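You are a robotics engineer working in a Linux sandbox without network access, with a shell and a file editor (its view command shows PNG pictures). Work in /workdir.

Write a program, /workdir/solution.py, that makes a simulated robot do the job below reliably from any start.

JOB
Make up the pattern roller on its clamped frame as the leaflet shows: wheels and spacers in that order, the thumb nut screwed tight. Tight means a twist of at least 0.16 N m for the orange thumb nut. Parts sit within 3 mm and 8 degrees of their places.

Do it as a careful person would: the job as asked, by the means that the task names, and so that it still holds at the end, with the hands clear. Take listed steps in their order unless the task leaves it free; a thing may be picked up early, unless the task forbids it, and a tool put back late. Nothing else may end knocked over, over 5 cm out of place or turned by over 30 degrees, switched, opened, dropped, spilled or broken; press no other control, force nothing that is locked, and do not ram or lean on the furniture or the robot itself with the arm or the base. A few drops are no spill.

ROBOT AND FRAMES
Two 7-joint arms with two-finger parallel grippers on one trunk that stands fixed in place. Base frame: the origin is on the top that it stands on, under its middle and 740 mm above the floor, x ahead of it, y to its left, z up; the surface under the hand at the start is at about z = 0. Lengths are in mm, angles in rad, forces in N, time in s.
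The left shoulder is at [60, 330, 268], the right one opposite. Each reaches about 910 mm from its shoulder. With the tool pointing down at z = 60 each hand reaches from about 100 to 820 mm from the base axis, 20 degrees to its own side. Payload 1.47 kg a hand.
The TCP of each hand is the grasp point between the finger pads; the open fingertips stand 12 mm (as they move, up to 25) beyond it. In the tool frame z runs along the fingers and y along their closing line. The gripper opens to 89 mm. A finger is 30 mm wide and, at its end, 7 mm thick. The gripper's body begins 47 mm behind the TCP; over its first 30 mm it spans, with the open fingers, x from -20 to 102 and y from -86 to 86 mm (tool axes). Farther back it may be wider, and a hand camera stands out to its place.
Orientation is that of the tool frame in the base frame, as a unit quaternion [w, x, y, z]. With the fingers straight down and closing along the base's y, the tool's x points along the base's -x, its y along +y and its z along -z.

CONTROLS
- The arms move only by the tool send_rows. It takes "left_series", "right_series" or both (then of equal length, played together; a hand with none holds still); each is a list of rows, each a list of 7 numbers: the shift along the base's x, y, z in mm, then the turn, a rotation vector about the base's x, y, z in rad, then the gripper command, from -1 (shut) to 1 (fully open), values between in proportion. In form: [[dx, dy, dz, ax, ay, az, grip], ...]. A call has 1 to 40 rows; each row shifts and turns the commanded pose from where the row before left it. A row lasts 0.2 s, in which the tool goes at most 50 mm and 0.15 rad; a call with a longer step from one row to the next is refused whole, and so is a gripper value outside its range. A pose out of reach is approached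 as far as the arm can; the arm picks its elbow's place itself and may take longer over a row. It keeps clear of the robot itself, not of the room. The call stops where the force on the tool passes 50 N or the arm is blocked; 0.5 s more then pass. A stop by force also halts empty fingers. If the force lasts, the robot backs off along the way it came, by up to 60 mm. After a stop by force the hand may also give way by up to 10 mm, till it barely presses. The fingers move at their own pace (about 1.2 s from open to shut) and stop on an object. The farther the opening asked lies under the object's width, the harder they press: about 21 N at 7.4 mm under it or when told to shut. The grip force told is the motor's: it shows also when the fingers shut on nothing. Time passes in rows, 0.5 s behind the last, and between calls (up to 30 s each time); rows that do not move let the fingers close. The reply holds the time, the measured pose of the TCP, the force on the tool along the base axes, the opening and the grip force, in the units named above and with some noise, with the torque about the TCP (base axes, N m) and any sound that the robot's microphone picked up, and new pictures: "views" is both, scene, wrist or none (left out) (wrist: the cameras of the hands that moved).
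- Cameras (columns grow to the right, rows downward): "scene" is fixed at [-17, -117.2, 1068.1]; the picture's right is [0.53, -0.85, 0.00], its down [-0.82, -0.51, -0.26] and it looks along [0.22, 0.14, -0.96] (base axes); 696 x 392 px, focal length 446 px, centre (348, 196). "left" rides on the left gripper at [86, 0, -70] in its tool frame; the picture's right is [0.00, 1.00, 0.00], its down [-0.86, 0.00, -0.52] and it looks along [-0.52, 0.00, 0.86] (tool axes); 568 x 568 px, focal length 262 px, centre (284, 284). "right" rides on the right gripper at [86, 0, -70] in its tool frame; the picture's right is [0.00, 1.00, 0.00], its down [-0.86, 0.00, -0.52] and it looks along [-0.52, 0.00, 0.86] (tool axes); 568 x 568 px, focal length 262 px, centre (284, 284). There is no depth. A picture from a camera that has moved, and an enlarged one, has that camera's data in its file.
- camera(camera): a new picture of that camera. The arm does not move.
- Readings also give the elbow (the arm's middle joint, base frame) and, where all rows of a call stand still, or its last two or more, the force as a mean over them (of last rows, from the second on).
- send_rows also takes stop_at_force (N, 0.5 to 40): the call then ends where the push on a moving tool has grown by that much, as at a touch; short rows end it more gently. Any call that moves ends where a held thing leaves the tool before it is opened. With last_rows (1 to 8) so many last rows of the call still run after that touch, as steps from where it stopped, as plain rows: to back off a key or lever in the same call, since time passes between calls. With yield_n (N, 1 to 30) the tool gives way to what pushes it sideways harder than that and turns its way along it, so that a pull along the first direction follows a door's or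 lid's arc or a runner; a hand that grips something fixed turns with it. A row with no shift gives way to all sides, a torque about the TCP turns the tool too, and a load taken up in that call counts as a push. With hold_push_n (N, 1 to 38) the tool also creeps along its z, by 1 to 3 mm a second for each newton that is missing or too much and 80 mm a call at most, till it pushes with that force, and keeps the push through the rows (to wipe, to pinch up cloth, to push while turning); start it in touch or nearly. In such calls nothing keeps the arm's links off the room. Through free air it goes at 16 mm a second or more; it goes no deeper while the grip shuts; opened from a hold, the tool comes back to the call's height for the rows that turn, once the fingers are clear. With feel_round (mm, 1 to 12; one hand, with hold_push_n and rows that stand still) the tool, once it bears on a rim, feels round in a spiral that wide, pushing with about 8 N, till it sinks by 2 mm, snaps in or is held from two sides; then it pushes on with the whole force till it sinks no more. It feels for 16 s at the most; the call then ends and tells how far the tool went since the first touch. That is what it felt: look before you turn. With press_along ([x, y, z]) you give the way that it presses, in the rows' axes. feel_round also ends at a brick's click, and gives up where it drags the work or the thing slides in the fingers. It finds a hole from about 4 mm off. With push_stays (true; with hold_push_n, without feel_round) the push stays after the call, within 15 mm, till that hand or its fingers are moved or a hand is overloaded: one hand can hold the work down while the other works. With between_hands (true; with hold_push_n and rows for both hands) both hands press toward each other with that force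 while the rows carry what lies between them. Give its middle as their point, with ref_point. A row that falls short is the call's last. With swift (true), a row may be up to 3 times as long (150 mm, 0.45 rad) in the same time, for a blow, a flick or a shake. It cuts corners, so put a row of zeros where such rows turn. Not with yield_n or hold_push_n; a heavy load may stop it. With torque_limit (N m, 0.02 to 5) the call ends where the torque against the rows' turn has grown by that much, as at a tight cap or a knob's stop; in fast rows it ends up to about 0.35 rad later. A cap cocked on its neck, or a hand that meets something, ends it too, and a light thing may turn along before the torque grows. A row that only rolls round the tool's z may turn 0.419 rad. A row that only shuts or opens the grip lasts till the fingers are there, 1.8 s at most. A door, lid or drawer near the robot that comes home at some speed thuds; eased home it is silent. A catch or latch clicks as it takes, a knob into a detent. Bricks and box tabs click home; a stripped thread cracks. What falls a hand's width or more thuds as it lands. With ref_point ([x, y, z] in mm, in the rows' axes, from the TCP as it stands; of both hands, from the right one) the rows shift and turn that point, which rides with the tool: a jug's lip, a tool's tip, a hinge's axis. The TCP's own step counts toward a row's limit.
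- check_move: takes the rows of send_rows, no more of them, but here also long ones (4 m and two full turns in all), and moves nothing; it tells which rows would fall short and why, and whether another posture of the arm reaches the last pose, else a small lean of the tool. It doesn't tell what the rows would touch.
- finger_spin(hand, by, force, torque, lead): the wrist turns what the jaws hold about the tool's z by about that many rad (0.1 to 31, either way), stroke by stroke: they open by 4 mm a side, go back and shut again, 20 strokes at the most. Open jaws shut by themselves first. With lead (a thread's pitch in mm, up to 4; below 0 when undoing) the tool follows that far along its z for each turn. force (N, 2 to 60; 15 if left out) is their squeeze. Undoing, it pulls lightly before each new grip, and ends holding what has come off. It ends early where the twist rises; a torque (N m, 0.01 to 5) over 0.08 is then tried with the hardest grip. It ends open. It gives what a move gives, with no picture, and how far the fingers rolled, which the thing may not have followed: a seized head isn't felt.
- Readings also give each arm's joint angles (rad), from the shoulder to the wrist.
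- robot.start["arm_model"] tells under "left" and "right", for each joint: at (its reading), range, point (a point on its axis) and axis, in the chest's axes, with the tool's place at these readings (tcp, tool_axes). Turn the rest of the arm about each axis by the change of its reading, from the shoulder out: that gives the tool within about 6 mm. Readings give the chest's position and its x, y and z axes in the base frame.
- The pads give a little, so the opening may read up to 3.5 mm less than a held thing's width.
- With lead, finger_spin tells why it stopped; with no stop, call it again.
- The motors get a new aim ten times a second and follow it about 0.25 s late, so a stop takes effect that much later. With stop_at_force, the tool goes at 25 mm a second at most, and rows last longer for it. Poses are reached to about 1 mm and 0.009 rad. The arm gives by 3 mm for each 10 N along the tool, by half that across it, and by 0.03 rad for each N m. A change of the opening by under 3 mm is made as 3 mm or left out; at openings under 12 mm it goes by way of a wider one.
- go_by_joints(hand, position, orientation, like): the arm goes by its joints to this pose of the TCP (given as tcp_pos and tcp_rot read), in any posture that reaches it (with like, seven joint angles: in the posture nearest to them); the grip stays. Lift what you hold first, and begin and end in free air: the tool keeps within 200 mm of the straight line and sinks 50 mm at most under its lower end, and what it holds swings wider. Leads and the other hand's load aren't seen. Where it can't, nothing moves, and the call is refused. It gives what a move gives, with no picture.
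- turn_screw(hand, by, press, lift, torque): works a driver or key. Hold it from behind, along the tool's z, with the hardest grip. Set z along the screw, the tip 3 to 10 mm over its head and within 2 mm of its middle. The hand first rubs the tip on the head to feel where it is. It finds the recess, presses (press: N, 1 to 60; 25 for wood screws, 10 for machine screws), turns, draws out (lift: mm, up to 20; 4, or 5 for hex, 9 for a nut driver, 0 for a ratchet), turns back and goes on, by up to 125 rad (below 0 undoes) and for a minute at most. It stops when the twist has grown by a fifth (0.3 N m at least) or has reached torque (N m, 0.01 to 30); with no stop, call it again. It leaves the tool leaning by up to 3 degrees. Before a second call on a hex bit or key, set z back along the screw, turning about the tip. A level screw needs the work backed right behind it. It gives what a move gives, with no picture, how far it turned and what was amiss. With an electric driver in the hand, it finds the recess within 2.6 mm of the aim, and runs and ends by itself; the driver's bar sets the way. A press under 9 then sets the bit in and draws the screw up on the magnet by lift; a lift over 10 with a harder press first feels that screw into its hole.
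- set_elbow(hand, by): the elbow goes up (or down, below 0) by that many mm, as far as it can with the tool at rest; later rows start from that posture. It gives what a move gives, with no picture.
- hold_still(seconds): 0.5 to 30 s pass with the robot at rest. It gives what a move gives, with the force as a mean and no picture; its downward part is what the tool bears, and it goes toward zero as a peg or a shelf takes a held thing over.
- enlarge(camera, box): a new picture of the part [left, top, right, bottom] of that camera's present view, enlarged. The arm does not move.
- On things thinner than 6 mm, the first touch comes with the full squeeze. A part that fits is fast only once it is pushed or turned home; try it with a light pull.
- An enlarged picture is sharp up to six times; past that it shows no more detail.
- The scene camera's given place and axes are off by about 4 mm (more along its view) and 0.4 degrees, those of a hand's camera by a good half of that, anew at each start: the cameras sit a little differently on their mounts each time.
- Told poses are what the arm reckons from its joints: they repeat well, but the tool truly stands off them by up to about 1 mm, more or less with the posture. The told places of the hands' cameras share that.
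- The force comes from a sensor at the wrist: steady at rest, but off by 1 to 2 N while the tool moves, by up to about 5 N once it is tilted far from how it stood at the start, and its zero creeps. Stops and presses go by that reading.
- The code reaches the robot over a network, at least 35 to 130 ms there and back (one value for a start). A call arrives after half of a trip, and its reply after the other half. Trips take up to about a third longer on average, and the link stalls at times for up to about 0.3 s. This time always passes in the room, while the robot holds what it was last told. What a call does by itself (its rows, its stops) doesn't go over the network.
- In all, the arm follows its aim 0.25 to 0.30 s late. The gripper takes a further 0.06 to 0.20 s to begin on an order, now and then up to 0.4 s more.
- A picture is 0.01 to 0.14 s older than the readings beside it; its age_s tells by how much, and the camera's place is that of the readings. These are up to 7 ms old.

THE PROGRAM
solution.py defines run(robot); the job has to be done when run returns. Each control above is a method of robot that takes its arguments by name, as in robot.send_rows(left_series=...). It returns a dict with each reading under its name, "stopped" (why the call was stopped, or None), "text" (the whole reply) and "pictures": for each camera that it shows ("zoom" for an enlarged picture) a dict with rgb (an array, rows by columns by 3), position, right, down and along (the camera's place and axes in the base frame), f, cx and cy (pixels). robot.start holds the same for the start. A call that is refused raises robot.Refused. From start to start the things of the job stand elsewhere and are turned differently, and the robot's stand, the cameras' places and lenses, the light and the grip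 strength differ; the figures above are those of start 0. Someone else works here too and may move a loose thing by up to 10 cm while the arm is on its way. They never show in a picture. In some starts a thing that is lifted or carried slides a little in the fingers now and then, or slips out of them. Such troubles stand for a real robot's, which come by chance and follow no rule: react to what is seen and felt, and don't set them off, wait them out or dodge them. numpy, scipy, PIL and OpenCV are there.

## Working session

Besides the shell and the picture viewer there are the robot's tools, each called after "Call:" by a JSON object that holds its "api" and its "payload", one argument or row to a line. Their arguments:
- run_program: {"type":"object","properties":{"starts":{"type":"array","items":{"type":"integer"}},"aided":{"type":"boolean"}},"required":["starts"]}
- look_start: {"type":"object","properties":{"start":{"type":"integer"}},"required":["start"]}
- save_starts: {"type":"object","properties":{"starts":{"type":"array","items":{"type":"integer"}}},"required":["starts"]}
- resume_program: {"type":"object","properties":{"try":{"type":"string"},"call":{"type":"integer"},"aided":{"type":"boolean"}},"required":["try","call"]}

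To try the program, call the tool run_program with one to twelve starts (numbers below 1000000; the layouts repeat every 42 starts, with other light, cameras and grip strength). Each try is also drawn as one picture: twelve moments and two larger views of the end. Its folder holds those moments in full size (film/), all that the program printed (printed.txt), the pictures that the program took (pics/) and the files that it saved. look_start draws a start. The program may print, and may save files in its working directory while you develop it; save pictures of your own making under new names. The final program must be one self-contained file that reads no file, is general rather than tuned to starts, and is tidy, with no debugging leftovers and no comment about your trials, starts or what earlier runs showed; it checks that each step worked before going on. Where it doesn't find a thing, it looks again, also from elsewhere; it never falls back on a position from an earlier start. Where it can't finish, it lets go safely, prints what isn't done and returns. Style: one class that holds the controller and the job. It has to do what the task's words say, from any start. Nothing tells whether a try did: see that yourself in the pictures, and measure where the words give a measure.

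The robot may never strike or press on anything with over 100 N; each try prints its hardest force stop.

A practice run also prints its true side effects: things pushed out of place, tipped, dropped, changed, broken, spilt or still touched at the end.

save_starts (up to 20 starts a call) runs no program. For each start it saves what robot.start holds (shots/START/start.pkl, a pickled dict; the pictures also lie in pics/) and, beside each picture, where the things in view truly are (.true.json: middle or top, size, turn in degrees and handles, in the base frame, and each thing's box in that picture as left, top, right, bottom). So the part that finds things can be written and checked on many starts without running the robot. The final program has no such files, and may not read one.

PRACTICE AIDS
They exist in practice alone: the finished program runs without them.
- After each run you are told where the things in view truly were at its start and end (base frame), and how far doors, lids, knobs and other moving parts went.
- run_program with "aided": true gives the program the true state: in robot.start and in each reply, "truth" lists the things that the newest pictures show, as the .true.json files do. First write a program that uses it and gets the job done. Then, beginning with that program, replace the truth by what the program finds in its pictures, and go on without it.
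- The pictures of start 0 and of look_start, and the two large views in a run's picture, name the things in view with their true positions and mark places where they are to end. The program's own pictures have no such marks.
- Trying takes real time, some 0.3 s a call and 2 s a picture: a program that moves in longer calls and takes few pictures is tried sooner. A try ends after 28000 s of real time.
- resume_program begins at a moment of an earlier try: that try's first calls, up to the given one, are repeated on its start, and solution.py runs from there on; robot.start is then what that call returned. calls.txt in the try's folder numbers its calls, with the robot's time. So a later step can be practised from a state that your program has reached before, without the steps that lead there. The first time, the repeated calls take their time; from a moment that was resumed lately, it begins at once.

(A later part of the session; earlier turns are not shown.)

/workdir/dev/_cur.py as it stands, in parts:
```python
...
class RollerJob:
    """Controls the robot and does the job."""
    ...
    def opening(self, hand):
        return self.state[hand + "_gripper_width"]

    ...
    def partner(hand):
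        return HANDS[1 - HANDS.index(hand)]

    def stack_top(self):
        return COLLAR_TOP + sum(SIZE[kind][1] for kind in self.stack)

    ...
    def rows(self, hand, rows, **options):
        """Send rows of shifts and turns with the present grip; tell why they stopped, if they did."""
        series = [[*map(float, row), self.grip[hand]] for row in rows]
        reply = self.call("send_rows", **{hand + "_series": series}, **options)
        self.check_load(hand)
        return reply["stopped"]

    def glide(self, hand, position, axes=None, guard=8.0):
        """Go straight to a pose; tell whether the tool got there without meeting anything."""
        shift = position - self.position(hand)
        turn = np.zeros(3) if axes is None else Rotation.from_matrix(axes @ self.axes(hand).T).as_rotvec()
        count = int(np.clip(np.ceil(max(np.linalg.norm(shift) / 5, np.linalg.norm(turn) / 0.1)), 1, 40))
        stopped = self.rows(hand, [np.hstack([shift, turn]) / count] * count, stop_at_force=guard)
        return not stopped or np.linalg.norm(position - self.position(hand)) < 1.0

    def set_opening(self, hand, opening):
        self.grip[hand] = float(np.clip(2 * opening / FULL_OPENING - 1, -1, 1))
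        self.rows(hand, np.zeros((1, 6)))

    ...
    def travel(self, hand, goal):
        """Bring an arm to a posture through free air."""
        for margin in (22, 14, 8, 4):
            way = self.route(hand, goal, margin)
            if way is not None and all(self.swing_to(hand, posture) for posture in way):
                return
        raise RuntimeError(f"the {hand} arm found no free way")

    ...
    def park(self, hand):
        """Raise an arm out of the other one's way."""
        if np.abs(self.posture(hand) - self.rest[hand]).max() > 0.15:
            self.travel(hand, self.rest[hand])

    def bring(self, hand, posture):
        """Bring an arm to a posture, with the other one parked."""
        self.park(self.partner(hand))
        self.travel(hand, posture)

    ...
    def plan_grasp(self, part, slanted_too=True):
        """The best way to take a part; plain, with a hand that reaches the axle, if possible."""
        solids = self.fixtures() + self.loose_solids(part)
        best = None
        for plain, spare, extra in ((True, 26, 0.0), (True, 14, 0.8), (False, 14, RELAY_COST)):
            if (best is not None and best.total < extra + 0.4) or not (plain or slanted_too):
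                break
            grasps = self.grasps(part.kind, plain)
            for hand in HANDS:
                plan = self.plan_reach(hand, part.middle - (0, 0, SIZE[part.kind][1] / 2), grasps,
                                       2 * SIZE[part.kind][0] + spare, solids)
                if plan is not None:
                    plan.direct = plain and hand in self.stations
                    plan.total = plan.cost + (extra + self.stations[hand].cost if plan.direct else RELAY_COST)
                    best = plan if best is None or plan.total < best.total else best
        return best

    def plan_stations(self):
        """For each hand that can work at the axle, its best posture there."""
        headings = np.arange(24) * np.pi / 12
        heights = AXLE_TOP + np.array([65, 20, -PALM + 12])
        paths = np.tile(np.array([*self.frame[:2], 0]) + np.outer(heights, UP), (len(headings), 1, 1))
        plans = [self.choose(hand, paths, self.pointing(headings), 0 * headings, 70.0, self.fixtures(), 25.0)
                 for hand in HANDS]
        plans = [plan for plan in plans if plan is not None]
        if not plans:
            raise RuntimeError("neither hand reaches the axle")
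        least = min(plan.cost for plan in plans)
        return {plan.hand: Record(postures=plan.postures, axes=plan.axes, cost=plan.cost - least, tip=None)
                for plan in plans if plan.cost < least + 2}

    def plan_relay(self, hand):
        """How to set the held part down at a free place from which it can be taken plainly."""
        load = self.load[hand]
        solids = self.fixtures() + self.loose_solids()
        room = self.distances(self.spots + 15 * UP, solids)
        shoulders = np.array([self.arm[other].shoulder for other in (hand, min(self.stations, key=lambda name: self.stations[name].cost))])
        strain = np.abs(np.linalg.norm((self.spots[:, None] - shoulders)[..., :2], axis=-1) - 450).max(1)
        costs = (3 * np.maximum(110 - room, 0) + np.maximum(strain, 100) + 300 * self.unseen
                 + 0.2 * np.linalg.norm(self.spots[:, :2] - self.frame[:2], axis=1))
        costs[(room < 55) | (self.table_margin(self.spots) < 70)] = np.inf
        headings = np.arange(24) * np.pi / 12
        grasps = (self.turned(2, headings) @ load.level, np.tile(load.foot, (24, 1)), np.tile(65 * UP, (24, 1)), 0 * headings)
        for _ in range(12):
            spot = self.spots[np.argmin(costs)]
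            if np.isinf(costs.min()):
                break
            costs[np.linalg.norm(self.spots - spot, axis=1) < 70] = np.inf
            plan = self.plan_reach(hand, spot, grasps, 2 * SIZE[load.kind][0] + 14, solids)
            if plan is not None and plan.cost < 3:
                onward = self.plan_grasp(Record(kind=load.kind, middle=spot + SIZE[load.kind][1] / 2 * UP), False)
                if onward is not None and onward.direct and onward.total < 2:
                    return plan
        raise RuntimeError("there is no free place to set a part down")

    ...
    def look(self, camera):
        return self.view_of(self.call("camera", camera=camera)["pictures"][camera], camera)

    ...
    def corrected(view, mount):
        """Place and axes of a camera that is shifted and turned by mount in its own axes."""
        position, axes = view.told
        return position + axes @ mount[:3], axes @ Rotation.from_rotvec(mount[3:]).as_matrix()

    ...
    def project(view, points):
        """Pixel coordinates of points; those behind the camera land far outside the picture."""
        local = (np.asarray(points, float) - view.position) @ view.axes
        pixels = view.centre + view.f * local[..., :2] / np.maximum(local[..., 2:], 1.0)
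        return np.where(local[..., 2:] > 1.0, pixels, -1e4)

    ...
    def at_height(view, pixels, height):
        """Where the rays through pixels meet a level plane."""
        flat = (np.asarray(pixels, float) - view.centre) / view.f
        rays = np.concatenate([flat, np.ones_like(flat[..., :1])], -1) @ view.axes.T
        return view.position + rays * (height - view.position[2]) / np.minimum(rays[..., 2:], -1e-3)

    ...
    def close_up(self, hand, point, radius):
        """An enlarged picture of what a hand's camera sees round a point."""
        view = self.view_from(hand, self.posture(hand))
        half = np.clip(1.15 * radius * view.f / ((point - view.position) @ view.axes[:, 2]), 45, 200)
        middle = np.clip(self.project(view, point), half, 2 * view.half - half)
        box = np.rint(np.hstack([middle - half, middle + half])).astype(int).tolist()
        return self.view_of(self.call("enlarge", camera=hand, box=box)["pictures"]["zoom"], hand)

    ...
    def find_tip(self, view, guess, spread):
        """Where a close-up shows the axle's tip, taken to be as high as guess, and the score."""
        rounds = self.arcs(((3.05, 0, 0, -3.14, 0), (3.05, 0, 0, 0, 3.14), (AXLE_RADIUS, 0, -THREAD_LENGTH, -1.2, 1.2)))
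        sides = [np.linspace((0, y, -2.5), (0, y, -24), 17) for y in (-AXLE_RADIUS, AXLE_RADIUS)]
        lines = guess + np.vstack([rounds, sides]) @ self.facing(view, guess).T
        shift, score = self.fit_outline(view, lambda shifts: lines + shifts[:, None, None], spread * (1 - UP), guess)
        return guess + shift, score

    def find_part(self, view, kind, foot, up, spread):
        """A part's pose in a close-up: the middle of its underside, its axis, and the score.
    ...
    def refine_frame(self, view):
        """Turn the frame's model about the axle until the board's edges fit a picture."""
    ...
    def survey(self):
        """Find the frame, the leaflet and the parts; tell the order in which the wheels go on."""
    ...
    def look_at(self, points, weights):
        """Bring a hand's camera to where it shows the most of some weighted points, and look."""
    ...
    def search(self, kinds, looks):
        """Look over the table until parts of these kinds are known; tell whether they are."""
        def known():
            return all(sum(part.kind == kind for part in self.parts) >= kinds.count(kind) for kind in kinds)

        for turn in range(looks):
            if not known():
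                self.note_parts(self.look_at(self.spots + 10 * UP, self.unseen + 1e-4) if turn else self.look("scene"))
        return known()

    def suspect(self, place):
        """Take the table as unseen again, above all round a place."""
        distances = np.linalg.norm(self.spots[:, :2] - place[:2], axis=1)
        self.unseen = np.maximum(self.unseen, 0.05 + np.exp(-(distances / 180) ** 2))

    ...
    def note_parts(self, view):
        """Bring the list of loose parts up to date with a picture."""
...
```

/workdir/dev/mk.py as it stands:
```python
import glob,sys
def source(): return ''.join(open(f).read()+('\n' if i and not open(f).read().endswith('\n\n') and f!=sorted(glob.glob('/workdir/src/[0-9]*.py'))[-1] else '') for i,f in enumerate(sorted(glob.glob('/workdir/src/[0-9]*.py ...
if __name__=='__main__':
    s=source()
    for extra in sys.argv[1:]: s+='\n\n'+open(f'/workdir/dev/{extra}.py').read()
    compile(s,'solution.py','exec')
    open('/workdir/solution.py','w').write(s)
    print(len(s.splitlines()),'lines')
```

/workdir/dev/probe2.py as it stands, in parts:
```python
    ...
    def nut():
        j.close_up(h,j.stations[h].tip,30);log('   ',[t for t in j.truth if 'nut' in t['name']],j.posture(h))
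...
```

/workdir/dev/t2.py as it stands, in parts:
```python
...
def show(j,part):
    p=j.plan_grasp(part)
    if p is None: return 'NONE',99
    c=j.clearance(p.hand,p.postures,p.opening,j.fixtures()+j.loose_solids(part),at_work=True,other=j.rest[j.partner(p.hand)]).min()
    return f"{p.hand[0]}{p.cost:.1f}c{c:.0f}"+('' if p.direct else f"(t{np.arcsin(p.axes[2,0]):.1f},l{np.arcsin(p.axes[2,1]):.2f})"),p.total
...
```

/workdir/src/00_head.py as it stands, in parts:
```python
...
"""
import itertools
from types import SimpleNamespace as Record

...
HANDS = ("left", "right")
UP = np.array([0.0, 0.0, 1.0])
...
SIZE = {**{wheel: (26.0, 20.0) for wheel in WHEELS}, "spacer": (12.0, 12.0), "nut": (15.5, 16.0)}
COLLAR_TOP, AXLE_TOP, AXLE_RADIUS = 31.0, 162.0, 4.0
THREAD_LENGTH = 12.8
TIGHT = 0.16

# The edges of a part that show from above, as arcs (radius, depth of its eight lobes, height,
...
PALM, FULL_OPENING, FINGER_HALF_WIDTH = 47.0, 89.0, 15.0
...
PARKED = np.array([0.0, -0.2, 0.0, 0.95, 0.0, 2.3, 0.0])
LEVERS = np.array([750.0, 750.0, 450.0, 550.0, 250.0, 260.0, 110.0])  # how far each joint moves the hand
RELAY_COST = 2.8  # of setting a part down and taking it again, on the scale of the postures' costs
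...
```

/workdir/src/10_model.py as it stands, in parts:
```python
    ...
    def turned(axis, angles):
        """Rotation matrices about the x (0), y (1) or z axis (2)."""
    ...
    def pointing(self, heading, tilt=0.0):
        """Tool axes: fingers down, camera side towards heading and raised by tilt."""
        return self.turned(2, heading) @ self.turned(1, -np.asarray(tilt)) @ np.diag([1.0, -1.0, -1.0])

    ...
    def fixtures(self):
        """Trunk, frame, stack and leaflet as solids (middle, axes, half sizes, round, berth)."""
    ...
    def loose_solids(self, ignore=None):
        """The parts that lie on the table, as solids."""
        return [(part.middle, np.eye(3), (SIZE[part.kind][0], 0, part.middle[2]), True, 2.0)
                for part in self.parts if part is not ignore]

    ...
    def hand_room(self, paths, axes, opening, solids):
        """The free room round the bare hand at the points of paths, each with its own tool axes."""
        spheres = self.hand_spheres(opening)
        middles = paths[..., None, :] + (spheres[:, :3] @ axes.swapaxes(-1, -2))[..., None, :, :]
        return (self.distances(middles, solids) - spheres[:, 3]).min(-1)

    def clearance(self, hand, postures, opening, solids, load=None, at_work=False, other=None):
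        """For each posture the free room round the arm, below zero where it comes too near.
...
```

```bash
cd /workdir; cat > src/60_job.py <<'E'
    # ------------------------------------------------------------------ the axle

    def learn_axle(self, hand):
        """Find the axle's tip, and how the camera sits on the hand, by rolling the hand over it."""
        station = self.stations[hand]
        self.set_opening(hand, 70)
        self.bring(hand, station.postures[0])
        tip, spread, sightings = np.array([*self.frame[:2], AXLE_TOP]), 14.0, []
        for posture in self.outlooks(hand):
            self.travel(hand, posture)
            view = self.close_up(hand, tip, 12 + spread)
            found, score = self.find_tip(view, tip, spread)
            if score > 0.35:
                sightings.append((view, self.project(view, found)))
                tip, spread = found, 8.0
        if len(sightings) < 3:
            raise RuntimeError("the axle's tip is not to be seen")

        def misfits(values):
            errors = [values[2:5] / 3, values[5:] / 0.005]
            for view, pixel in sightings:
                view.position, view.axes = self.corrected(view, values[2:])
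                errors.append((self.at_height(view, pixel, AXLE_TOP)[:2] - values[:2]) / 0.2)
            return np.hstack(errors)

        fit = least_squares(misfits, np.hstack([tip[:2], np.zeros(6)]), loss="soft_l1", x_scale=[1] * 5 + [0.01] * 3)
        self.mount[hand], self.frame[:2], station.foot = fit.x[2:], fit.x[:2], np.append(fit.x[:2], 0)
        self.refine_frame(self.look(hand))

    def roll_range(self, hand, postures, most, room):
        """How far, up to most, the hand can roll back and forth from postures and keep this room."""
        ends = []
        for rolls in (np.linspace(0, -most, 13), np.linspace(0, most, 13)):
            rolled = (np.atleast_2d(postures)[:, None] + np.outer(rolls, ROLL)).reshape(-1, 7)
            free = self.clearance(hand, rolled, self.opening(hand), self.fixtures()) > room
            free &= np.abs(rolled[:, 6]) < self.arm[hand].limits[6, 1] - 0.15
            ends.append(rolls[np.argmin(np.append(free.reshape(-1, 13).all(0)[1:], False))])
        return ends

    def outlooks(self, hand):
        """Postures over the axle at two heights, rolled as widely as there is room for."""
        high, low = self.stations[hand].postures[:2]
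        one, other = np.outer(self.roll_range(hand, (high, low), 1.5, 10), ROLL)
        middle = (one + other) / 2
        return [high + middle, high + one, low + one, low + middle, low + other, high + other]

    def height_on_axle(self, hand, kind, expected):
        """How high a part's underside is on the axle; None unless it shows there, about as expected."""
        foot, high = self.stations[hand].foot + expected * UP, self.stations[hand].postures[0]
        self.bring(hand, high)
        for roll in (0, *self.roll_range(hand, high, 1.5, 10)):
            self.travel(hand, high + roll * ROLL)
            view = self.close_up(hand, foot + SIZE[kind][1] / 2 * UP, SIZE[kind][0] + 10)
            found, _, score = self.find_part(view, kind, foot, UP, (0.7, 0.7, 8, 0))
            if score > 0.42:
                return found[2]
        return None

    # ------------------------------------------------------------------ taking parts

    def fetch(self, kind):
        """Take a part of this kind so that it can go on the axle; tell which hand has it."""
        for hand in HANDS:
            if self.load[hand] is not None:
                self.set_down(hand)
        for _ in range(8):
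            plan = self.next_grasp(kind)
            if plan.direct and self.stations[plan.hand].foot is None:
                self.learn_axle(plan.hand)
            if self.pick(plan):
                if plan.direct:
                    return plan.hand
                self.set_down(plan.hand)
        raise RuntimeError(f"the {kind} part could not be taken")

    def next_grasp(self, kind):
        """A plan for taking a part of this kind; those that the growing stack would hem in go first."""
        for _ in range(3):
            if not self.search([kind], 12):
                raise RuntimeError(f"no {kind} part is to be found")
            for part in sorted(self.parts, key=lambda part: np.linalg.norm(part.middle[:2] - self.frame[:2])):
                if part.kind == kind:
                    plan = self.plan_grasp(part)
                    if plan is not None:
                        return plan
                    self.forget(part)
                    self.suspect(part.middle)
        raise RuntimeError(f"neither hand can get at the {kind} part")

    def forget(self, part):
        self.parts = [other for other in self.parts if other is not part]

    def measure(self, hand, part):
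        """Find a part's exact place with the camera above it; False if it is not there."""
        self.note_parts(self.look(hand))
        if not any(other is part for other in self.parts):
            return False
        (radius, height), spread = SIZE[part.kind], min(part.error, 12) + 3
        view = self.close_up(hand, part.middle, radius + spread + 3)
        foot, _, score = self.find_part(view, part.kind, part.middle - height / 2 * UP, UP, (spread, spread, 0, 0))
        if score < 0.42:
            self.forget(part)
            self.suspect(part.middle)
            return False
        part.middle, part.error = foot + height / 2 * UP, 3.0
        return True

    def pick(self, plan):
        """Take a part as planned; False if it lies otherwise than was thought."""
        hand, part = plan.hand, plan.part
        radius, height = SIZE[part.kind]

        def room(shift):
            return self.hand_room(plan.path + shift, plan.axes, plan.opening, self.fixtures() + self.loose_solids(part)).min()

        needed = min(room(0.0), 4) - 2
        self.bring(hand, plan.postures[0], plan.opening)
        if not self.measure(hand, part):
            return False
        shift = part.middle - height / 2 * UP - plan.place
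        if np.linalg.norm(shift) > 20 or room(shift) < needed:
            return False
        if all(self.glide(hand, point + shift, plan.axes, 5.0) for point in plan.path[2:]):
            foot = (plan.place + shift - self.position(hand)) @ plan.axes
            self.set_opening(hand, 0)
            if abs(self.opening(hand) - 2 * radius + 1) < 4:
                self.forget(part)
                self.load[hand] = Record(kind=part.kind, foot=foot * (1, 0, 1), tilt=np.arcsin(plan.axes[2, 0]))
            else:
                self.set_opening(hand, plan.opening)
        if self.load[hand] is None:
            self.failures.append(plan)
            part.error = 10.0
        self.glide(hand, plan.path[0] + shift, plan.axes, 15.0)
        return self.load[hand] is not None

    def inspect_load(self, hand):
        """Find how the part sits in the fingers; False if that cannot be made out."""
        load, position, axes = self.load[hand], self.position(hand), self.axes(hand)
        radius, height = SIZE[load.kind]
        foot, up = position + axes @ load.foot, axes @ self.turned(1, -load.tilt) @ -UP
        view = self.close_up(hand, foot + height / 2 * up, radius + 12)
        for spread in ((4, 1.5, 4, 0.12), (12, 1.5, 12, 0.5)):
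            found, axis, score = self.find_part(view, load.kind, foot, up, spread)
            if score > 0.52:
                shift = (found - foot) @ axes * (1, 0, 1)
                tilt = np.arctan2(axis @ axes[:, 0], -axis @ axes[:, 2]) - load.tilt
                trust = 0.5 if np.linalg.norm(shift) < 2.5 and abs(tilt) < 0.05 else 1.0
                load.foot, load.tilt = load.foot + trust * shift, load.tilt + trust * tilt
                return True
        return False

    def set_down(self, hand):
        """Put the held part on a free place of the table."""
        self.inspect_load(hand)
        plan, kind = self.plan_relay(hand), self.load[hand].kind
        self.bring(hand, plan.postures[0])
        if self.glide(hand, plan.path[-1] + 12 * UP, plan.axes, 4.0):
            self.glide(hand, plan.path[-1] - 3 * UP, plan.axes, 3.0)
        self.load[hand] = None
        self.set_opening(hand, plan.opening)
        self.parts.append(Record(kind=kind, middle=plan.place + SIZE[kind][1] / 2 * UP, error=8.0))
        self.glide(hand, plan.path[0], plan.axes, 15.0)

    # ------------------------------------------------------------------ building the roller

    def load_foot(self, hand):
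        return self.position(hand) + self.axes(hand) @ self.load[hand].foot

    def lower_load(self, hand, height, guard=8.0):
        """Move the load, upright on the axle's line, till its underside is at a height."""
        station, load = self.stations[hand], self.load[hand]
        axes = station.axes @ self.turned(1, load.tilt)
        return self.glide(hand, station.foot + height * UP - axes @ load.foot, axes, guard)

    def slip_on(self, hand):
        """Bring the held part's hole down over the axle's tip; tell whether it went on."""
        station, load = self.stations[hand], self.load[hand]
        depth = 3.5 if load.kind == "nut" else 8.0
        self.bring(hand, station.postures[0])
        for _ in range(3):
            if not self.inspect_load(hand) or abs(load.tilt) > 0.15 or abs(load.foot[0]) > 10:
                return False
            if all(self.lower_load(hand, AXLE_TOP + height) for height in (22, 11, 4)):
                self.lower_load(hand, AXLE_TOP - 10, 4.0 if load.kind == "nut" else 9.0)
                if self.load_foot(hand)[2] > AXLE_TOP - 8:
                    self.rows(hand, np.zeros((5, 6)), hold_push_n=7, feel_round=5, press_along=[0, 0, -1])
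                if self.load_foot(hand)[2] < AXLE_TOP - depth:
                    return True
            self.glide(hand, self.position(hand) + 30 * UP, guard=15.0)
        return False

    def let_down(self, hand):
        """Carry the threaded part as far down the axle as the hand goes, and let go."""
        load, position = self.load[hand], self.position(hand)
        lowest = max(self.stack_top() - 2 + position[2] - self.load_foot(hand)[2], AXLE_TOP - PALM + 4)
        self.glide(hand, np.append(position[:2], min(lowest, position[2])), guard=5.0)
        self.load[hand] = None
        self.set_opening(hand, 2 * SIZE[load.kind][0] + 20)

    def turn_nut(self, hand, angle, **options):
        """Turn the gripped nut clockwise, following the thread; tell whether the twist rose."""
        count = int(np.ceil(angle / 0.14))
        row = np.array([0, 0, -PITCH / (2 * np.pi), 0, 0, -1]) * angle / count
        return bool(self.rows(hand, [row] * count, torque_limit=0.12, **options))

    def start_nut(self, hand):
        """Give the nut on the axle's tip a first turn, so that its thread takes, and let go."""
        _, ahead = self.roll_range(hand, self.posture(hand), np.pi / 2, 5)
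        self.turn_nut(hand, max(ahead, 0.1), ref_point=(self.load_foot(hand) - self.position(hand)).tolist())
        self.load[hand] = None
        self.set_opening(hand, NUT_OPENING)

    def leave_axle(self, hand):
        """Draw a hand that is at the axle straight up and off it."""
        position = self.position(hand)
        if np.linalg.norm(position[:2] - self.frame[:2]) < 30 and position[2] < AXLE_TOP + 60:
            self.glide(hand, np.append(position[:2], AXLE_TOP + 65), guard=15.0)

    def add(self, kind):
        """Put a part on the axle and see that it is there; tell which hand did it."""
        expected, allowed = (AXLE_TOP - 7, 7) if kind == "nut" else (self.stack_top(), 5)
        for _ in range(6):
            hand = None
            try:
                hand = self.fetch(kind)
                if self.slip_on(hand):
                    (self.start_nut if kind == "nut" else self.let_down)(hand)
                    self.leave_axle(hand)
            except RuntimeError as trouble:
                print(f"Trouble: {trouble}.")
                self.back_off()
            if hand is not None and self.load[hand] is None:
                height = self.height_on_axle(hand, kind, expected)
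                if height is not None and abs(height - expected) < allowed:
                    return hand
                self.suspect(self.frame)
        raise RuntimeError(f"the {kind} part could not be put on the axle")

    def tighten(self, hand):
        """Run the nut down its thread stroke by stroke, and see and feel that it is tight."""
        station, seat = self.stations[hand], AXLE_TOP - THREAD_LENGTH
        twist = 0.0
        for _ in range(4):
            height = self.height_on_axle(hand, "nut", seat + 3)
            if height is None:
                raise RuntimeError("the nut is not on the axle")
            if twist > 1.15 * TIGHT and height < seat + 2:
                print(f"The nut took a twist of {twist:.2f} N m.")
                return
            self.bring(hand, station.postures[0], NUT_OPENING)
            if self.glide(hand, station.foot + (height + 27) * UP, station.axes, 5.0):
                twist = self.run_nut_down(hand)
            self.set_opening(hand, NUT_OPENING)
            self.leave_axle(hand)
        raise RuntimeError("the nut did not get tight")

    def run_nut_down(self, hand):
        """Turn the nut between the open fingers until it stops; tell the twist that it took."""
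        back, ahead = self.roll_range(hand, self.posture(hand), 2.6, 3)
        stroke = np.clip((ahead - back) // (np.pi / 4), 1, 3) * np.pi / 4
        begin = self.axes(hand) @ self.turned(2, np.clip(-stroke / 2, back, ahead - stroke))
        foot = self.stations[hand].foot
        for _ in range(int(60 / stroke)):
            self.set_opening(hand, NUT_OPENING)
            self.glide(hand, foot + self.position(hand) * UP, begin, 10.0)
            unloaded = self.state[hand + "_ft_torque"][2]
            self.set_opening(hand, 0)
            if self.opening(hand) < 2 * SIZE["nut"][0] - 6:
                break
            if self.turn_nut(hand, stroke):
                twist = 0.0
                for _ in range(15):
                    self.rows(hand, [(0, 0, 0, 0, 0, -0.02), np.zeros(6), np.zeros(6)])
                    twist = max(twist, self.state[hand + "_ft_torque"][2] - unloaded)
                    if twist > 1.6 * TIGHT:
                        break
                if twist > 0.5 * TIGHT:
                    return twist
        return 0.0

    def back_off(self):
        """After a mishap: open empty fingers and get clear of the axle."""
        for hand in HANDS:
            if self.load[hand] is None and self.opening(hand) < 40:
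                self.set_opening(hand, 45)
            if self.frame is not None:
                self.leave_axle(hand)

    def withdraw(self):
        """Put down what is still held and raise both arms clear of the work."""
        steps = [self.back_off]
        steps += [partial(self.set_down, hand) for hand in HANDS if self.load[hand] is not None]
        for step in steps + [partial(self.park, hand) for hand in HANDS]:
            try:
                step()
            except (RuntimeError, self.robot.Refused) as trouble:
                print(f"Trouble while withdrawing: {trouble}.")

    def build(self):
        """The job from first to last."""
        order = self.survey()
        sequence = [kind for wheel in order for kind in (wheel, "spacer")][:-1]
        self.search(sequence + ["nut"], 6)
        self.stations = self.plan_stations()
        self.learn_axle(min(self.stations, key=lambda hand: self.stations[hand].cost))
        for kind in sequence:
            self.add(kind)
            self.stack.append(kind)
        self.tighten(self.add("nut"))

    def run(self):
        try:
            self.build()
            print(f"Done: the axle holds {', '.join(self.stack)} and the tight nut.")
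        except (RuntimeError, self.robot.Refused) as trouble:
            print(f"Not done: {trouble}.  The axle holds {', '.join(self.stack) or 'nothing'}; the nut is not known to be tight.")
        self.withdraw()


def run(robot):
    RollerJob(robot).run()
E
python3 - <<'E'
def sub(f,a,b):
    p=f'/workdir/src/{f}.py';s=open(p).read();assert a in s,(f,a);open(p,'w').write(s.replace(a,b))
sub('00_head','import itertools\n','from functools import partial\n')
sub('00_head','THREAD_LENGTH = 12.8\nTIGHT = 0.16\n','THREAD_LENGTH, PITCH = 12.8, 1.25\nTIGHT = 0.16\nNUT_OPENING = 46.0\n')
sub('00_head','LEVERS =','ROLL = np.eye(7)[6]\nLEVERS =')
sub('15_motion','''    def bring(self, hand, posture):
        """Bring an arm to a posture, with the other one parked."""
        self.park(self.partner(hand))
''','''    def bring(self, hand, posture, opening=None):
        """Bring an arm to a posture, with the other one parked."""
        self.park(self.partner(hand))
        if opening is not None:
            self.set_opening(hand, opening)
''')
sub('20_plans','cost=plan.cost - least, tip=None','cost=plan.cost - least, foot=None')
sub('20_plans','plan.direct = plain and hand in self.stations','plan.part, plan.direct = part, plain and hand in self.stations')
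sub('20_plans','''(self.turned(2, headings) @ load.level,''','''(self.pointing(headings, load.tilt),''')
sub('50_survey','''        for turn in range(looks):
            if not known():
                self.note_parts(self.look_at(self.spots + 10 * UP, self.unseen + 1e-4) if turn else self.look("scene"))
        return known()
''','''        for camera in [*self.mount] + [None] * looks:
            if not known():
                self.note_parts(self.look(camera) if camera else self.look_at(self.spots + 10 * UP, self.unseen + 1e-4))
        return known()
''')
E
cat > dev/trace.py <<'E'
import time, pickle
np.set_printoptions(precision=2,suppress=True,linewidth=200)
LOG=open('log.txt','w')
def log(*a):
    print(*a,file=LOG,flush=True)
_call=RollerJob.call
def call(self,control,**k):
    self.ncall=getattr(self,'ncall',0)+1
    try: r=_call(self,control,**k)
    except self.robot.Refused as e:
        log(self.ncall,control,'REFUSED',e);raise
    h=k.get('hand') or ('left' if 'left_series' in k else 'right' if 'right_series' in k else None)
    extra={a:b for a,b in r.items() if a not in('text','pictures','truth','chest position','chest axes','t') and not a.startswith(('left_','right_')) and 'joints allow' not in a and b is not None}
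    opts={a:b for a,b in k.items() if not a.endswith('series') and a not in('hand','position','orientation','like')}
    if h and 'left_tcp_pos' in r:
        aim=np.sum(k[h+'_series'],0)[[0,1,2,5]] if h+'_series' in k else ''
        dq=round(np.abs(np.array(k['like'])-r[h+'_joint angles']).max(),2) if 'like' in k else ''
        log(self.ncall,r['t'],control,h[0],opts,aim,dq,'->',self.position(h),'F',r[h+'_force'],'Tz',r[h+'_ft_torque'][2],'w',r[h+'_gripper_width'],r[h+'_grip_force'],str(extra)[:400] if extra else '')
    else:
        self.npic=getattr(self,'npic',0)+1
        log(self.ncall,control,opts,str(extra)[:200] if extra else '')
    if 'truth' in r: self.truth=r['truth']
    return r
RollerJob.call=call
def wrap(name,show=lambda r,s,a:r):
    f=getattr(RollerJob,name)
    def g(self,*a,**k):
        t=time.process_time()
        try: r=f(self,*a,**k)
        except Exception as e:
            log('##',name,'RAISED',repr(e));raise
        log('##',name,[x for x in a if isinstance(x,str)],show(r,self,a),f'{time.process_time()-t:.1f}s')
        return r
    setattr(RollerJob,name,g)
def showplan(p,*_): return None if p is None else f"{p.hand} cost {p.cost:.1f} {getattr(p,'direct','')} at {p.place} tilt {np.arcsin(p.axes[2,0]):.2f} lean {np.arcsin(p.axes[2,1]):.2f} head {np.arctan2(p.axes[1,0],p.axes[0,0]):.2f} open {p.opening} q {p.postures[0]}"
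def truths(s,kind):
    return [(t['centre'],t['tilt']) for t in getattr(s,'truth',[]) if {'black':'spacer','orange':'nut'}.get(t['name'].split()[0],t['name'].split()[0])==kind]
wrap('plan_grasp',showplan);wrap('plan_relay',showplan);wrap('find_tip');wrap('pick');wrap('slip_on');wrap('height_on_axle');wrap('run_nut_down');wrap('roll_range');wrap('look_at',lambda *a:'')
wrap('route',lambda r,*_:r and len(r))
wrap('find_part',lambda r,s,a:(r[0],r[1],round(float(r[2]),2),'guess',a[2],truths(s,a[1])))
wrap('find_frame');wrap('find_leaflet');wrap('refine_frame',lambda r,s,a:s.frame);wrap('survey')
wrap('inspect_load',lambda r,s,a:(r,s.load[a[0]]))
wrap('note_parts',lambda r,s,a:(a[0].camera,' '.join(f'{p.kind}({p.middle[0]:.0f},{p.middle[1]:.0f})~{p.error:.0f}' for p in s.parts),round(s.unseen.sum())))
wrap('learn_axle',lambda r,s,a:(s.stations[a[0]].foot,s.mount[a[0]][:3],s.mount[a[0]][3:]*1000))
def checkpoint(name):
    f=getattr(RollerJob,name)
    def g(self,*a,**k):
        d={x:y for x,y in self.__dict__.items() if x not in('robot','state')}
        d['views']=[]
        d['lens']={h:Record(**{**v.__dict__,'rgb':None}) for h,v in d['lens'].items()}
        pickle.dump(d,open(f'state_{getattr(self,"ncall",0)}.pkl','wb'));log('== checkpoint',getattr(self,'ncall',0),name,a)
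        return f(self,*a,**k)
    setattr(RollerJob,name,g)
checkpoint('add');checkpoint('tighten')
def restore(robot,path):
    j=RollerJob.__new__(RollerJob);j.__dict__.update(pickle.load(open(path,'rb')));j.robot=robot;j.state=robot.start
    return j
E
python3 dev/mk.py trace
```

```text
1454 lines
```

Call:
{"api": "run_program", "payload": {
  "starts": [33],
  "aided": true
}}

```text
start 33: the program ran to its end; ended at 915 s after 572 calls; force stops 0; side effects: none; picture: runs/017_start33/film.png
truly, at the start (base frame, mm): green leaf wheel middle [320.0, 309.0, 10.0], turned 22.0 degrees; black spacer middle [157.0, 365.0, 6.0], turned 174.0 degrees; red star wheel middle [236.0, -4.0, 10.0], turned 145.0 degrees; black spacer middle [277.0, 607.0, 6.0], turned 95.0 degrees; blue stripe wheel middle [328.0, 212.0, 10.0], turned -69.0 degrees; black spacer middle [342.0, 114.0, 6.0], turned -89.0 degrees; yellow dot wheel middle [122.0, 194.0, 10.0], turned -155.0 degrees; orange thumb nut middle [209.0, -132.0, 8.0], turned 154.0 degrees; leaflet middle [570.0, 177.0, 133.0], turned -72.0 degrees
truly, at the end (base frame, mm): green leaf wheel middle [215.0, 230.0, 41.0], turned 39.0 degrees; black spacer middle [215.0, 230.0, 89.0], turned 157.0 degrees; red star wheel middle [215.0, 230.0, 73.0], turned -127.0 degrees; black spacer middle [215.0, 230.0, 121.0], turned -3.0 degrees; blue stripe wheel middle [215.0, 230.0, 105.0], turned -53.0 degrees; yellow dot wheel middle [215.0, 230.0, 137.0], turned 11.0 degrees; orange thumb nut middle [215.0, 230.0, 157.0], turned -131.0 degrees
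The nut took a twist of 0.27 N m.
Done: the axle holds green, spacer, red, spacer, blue, spacer, yellow and the tight nut.
```

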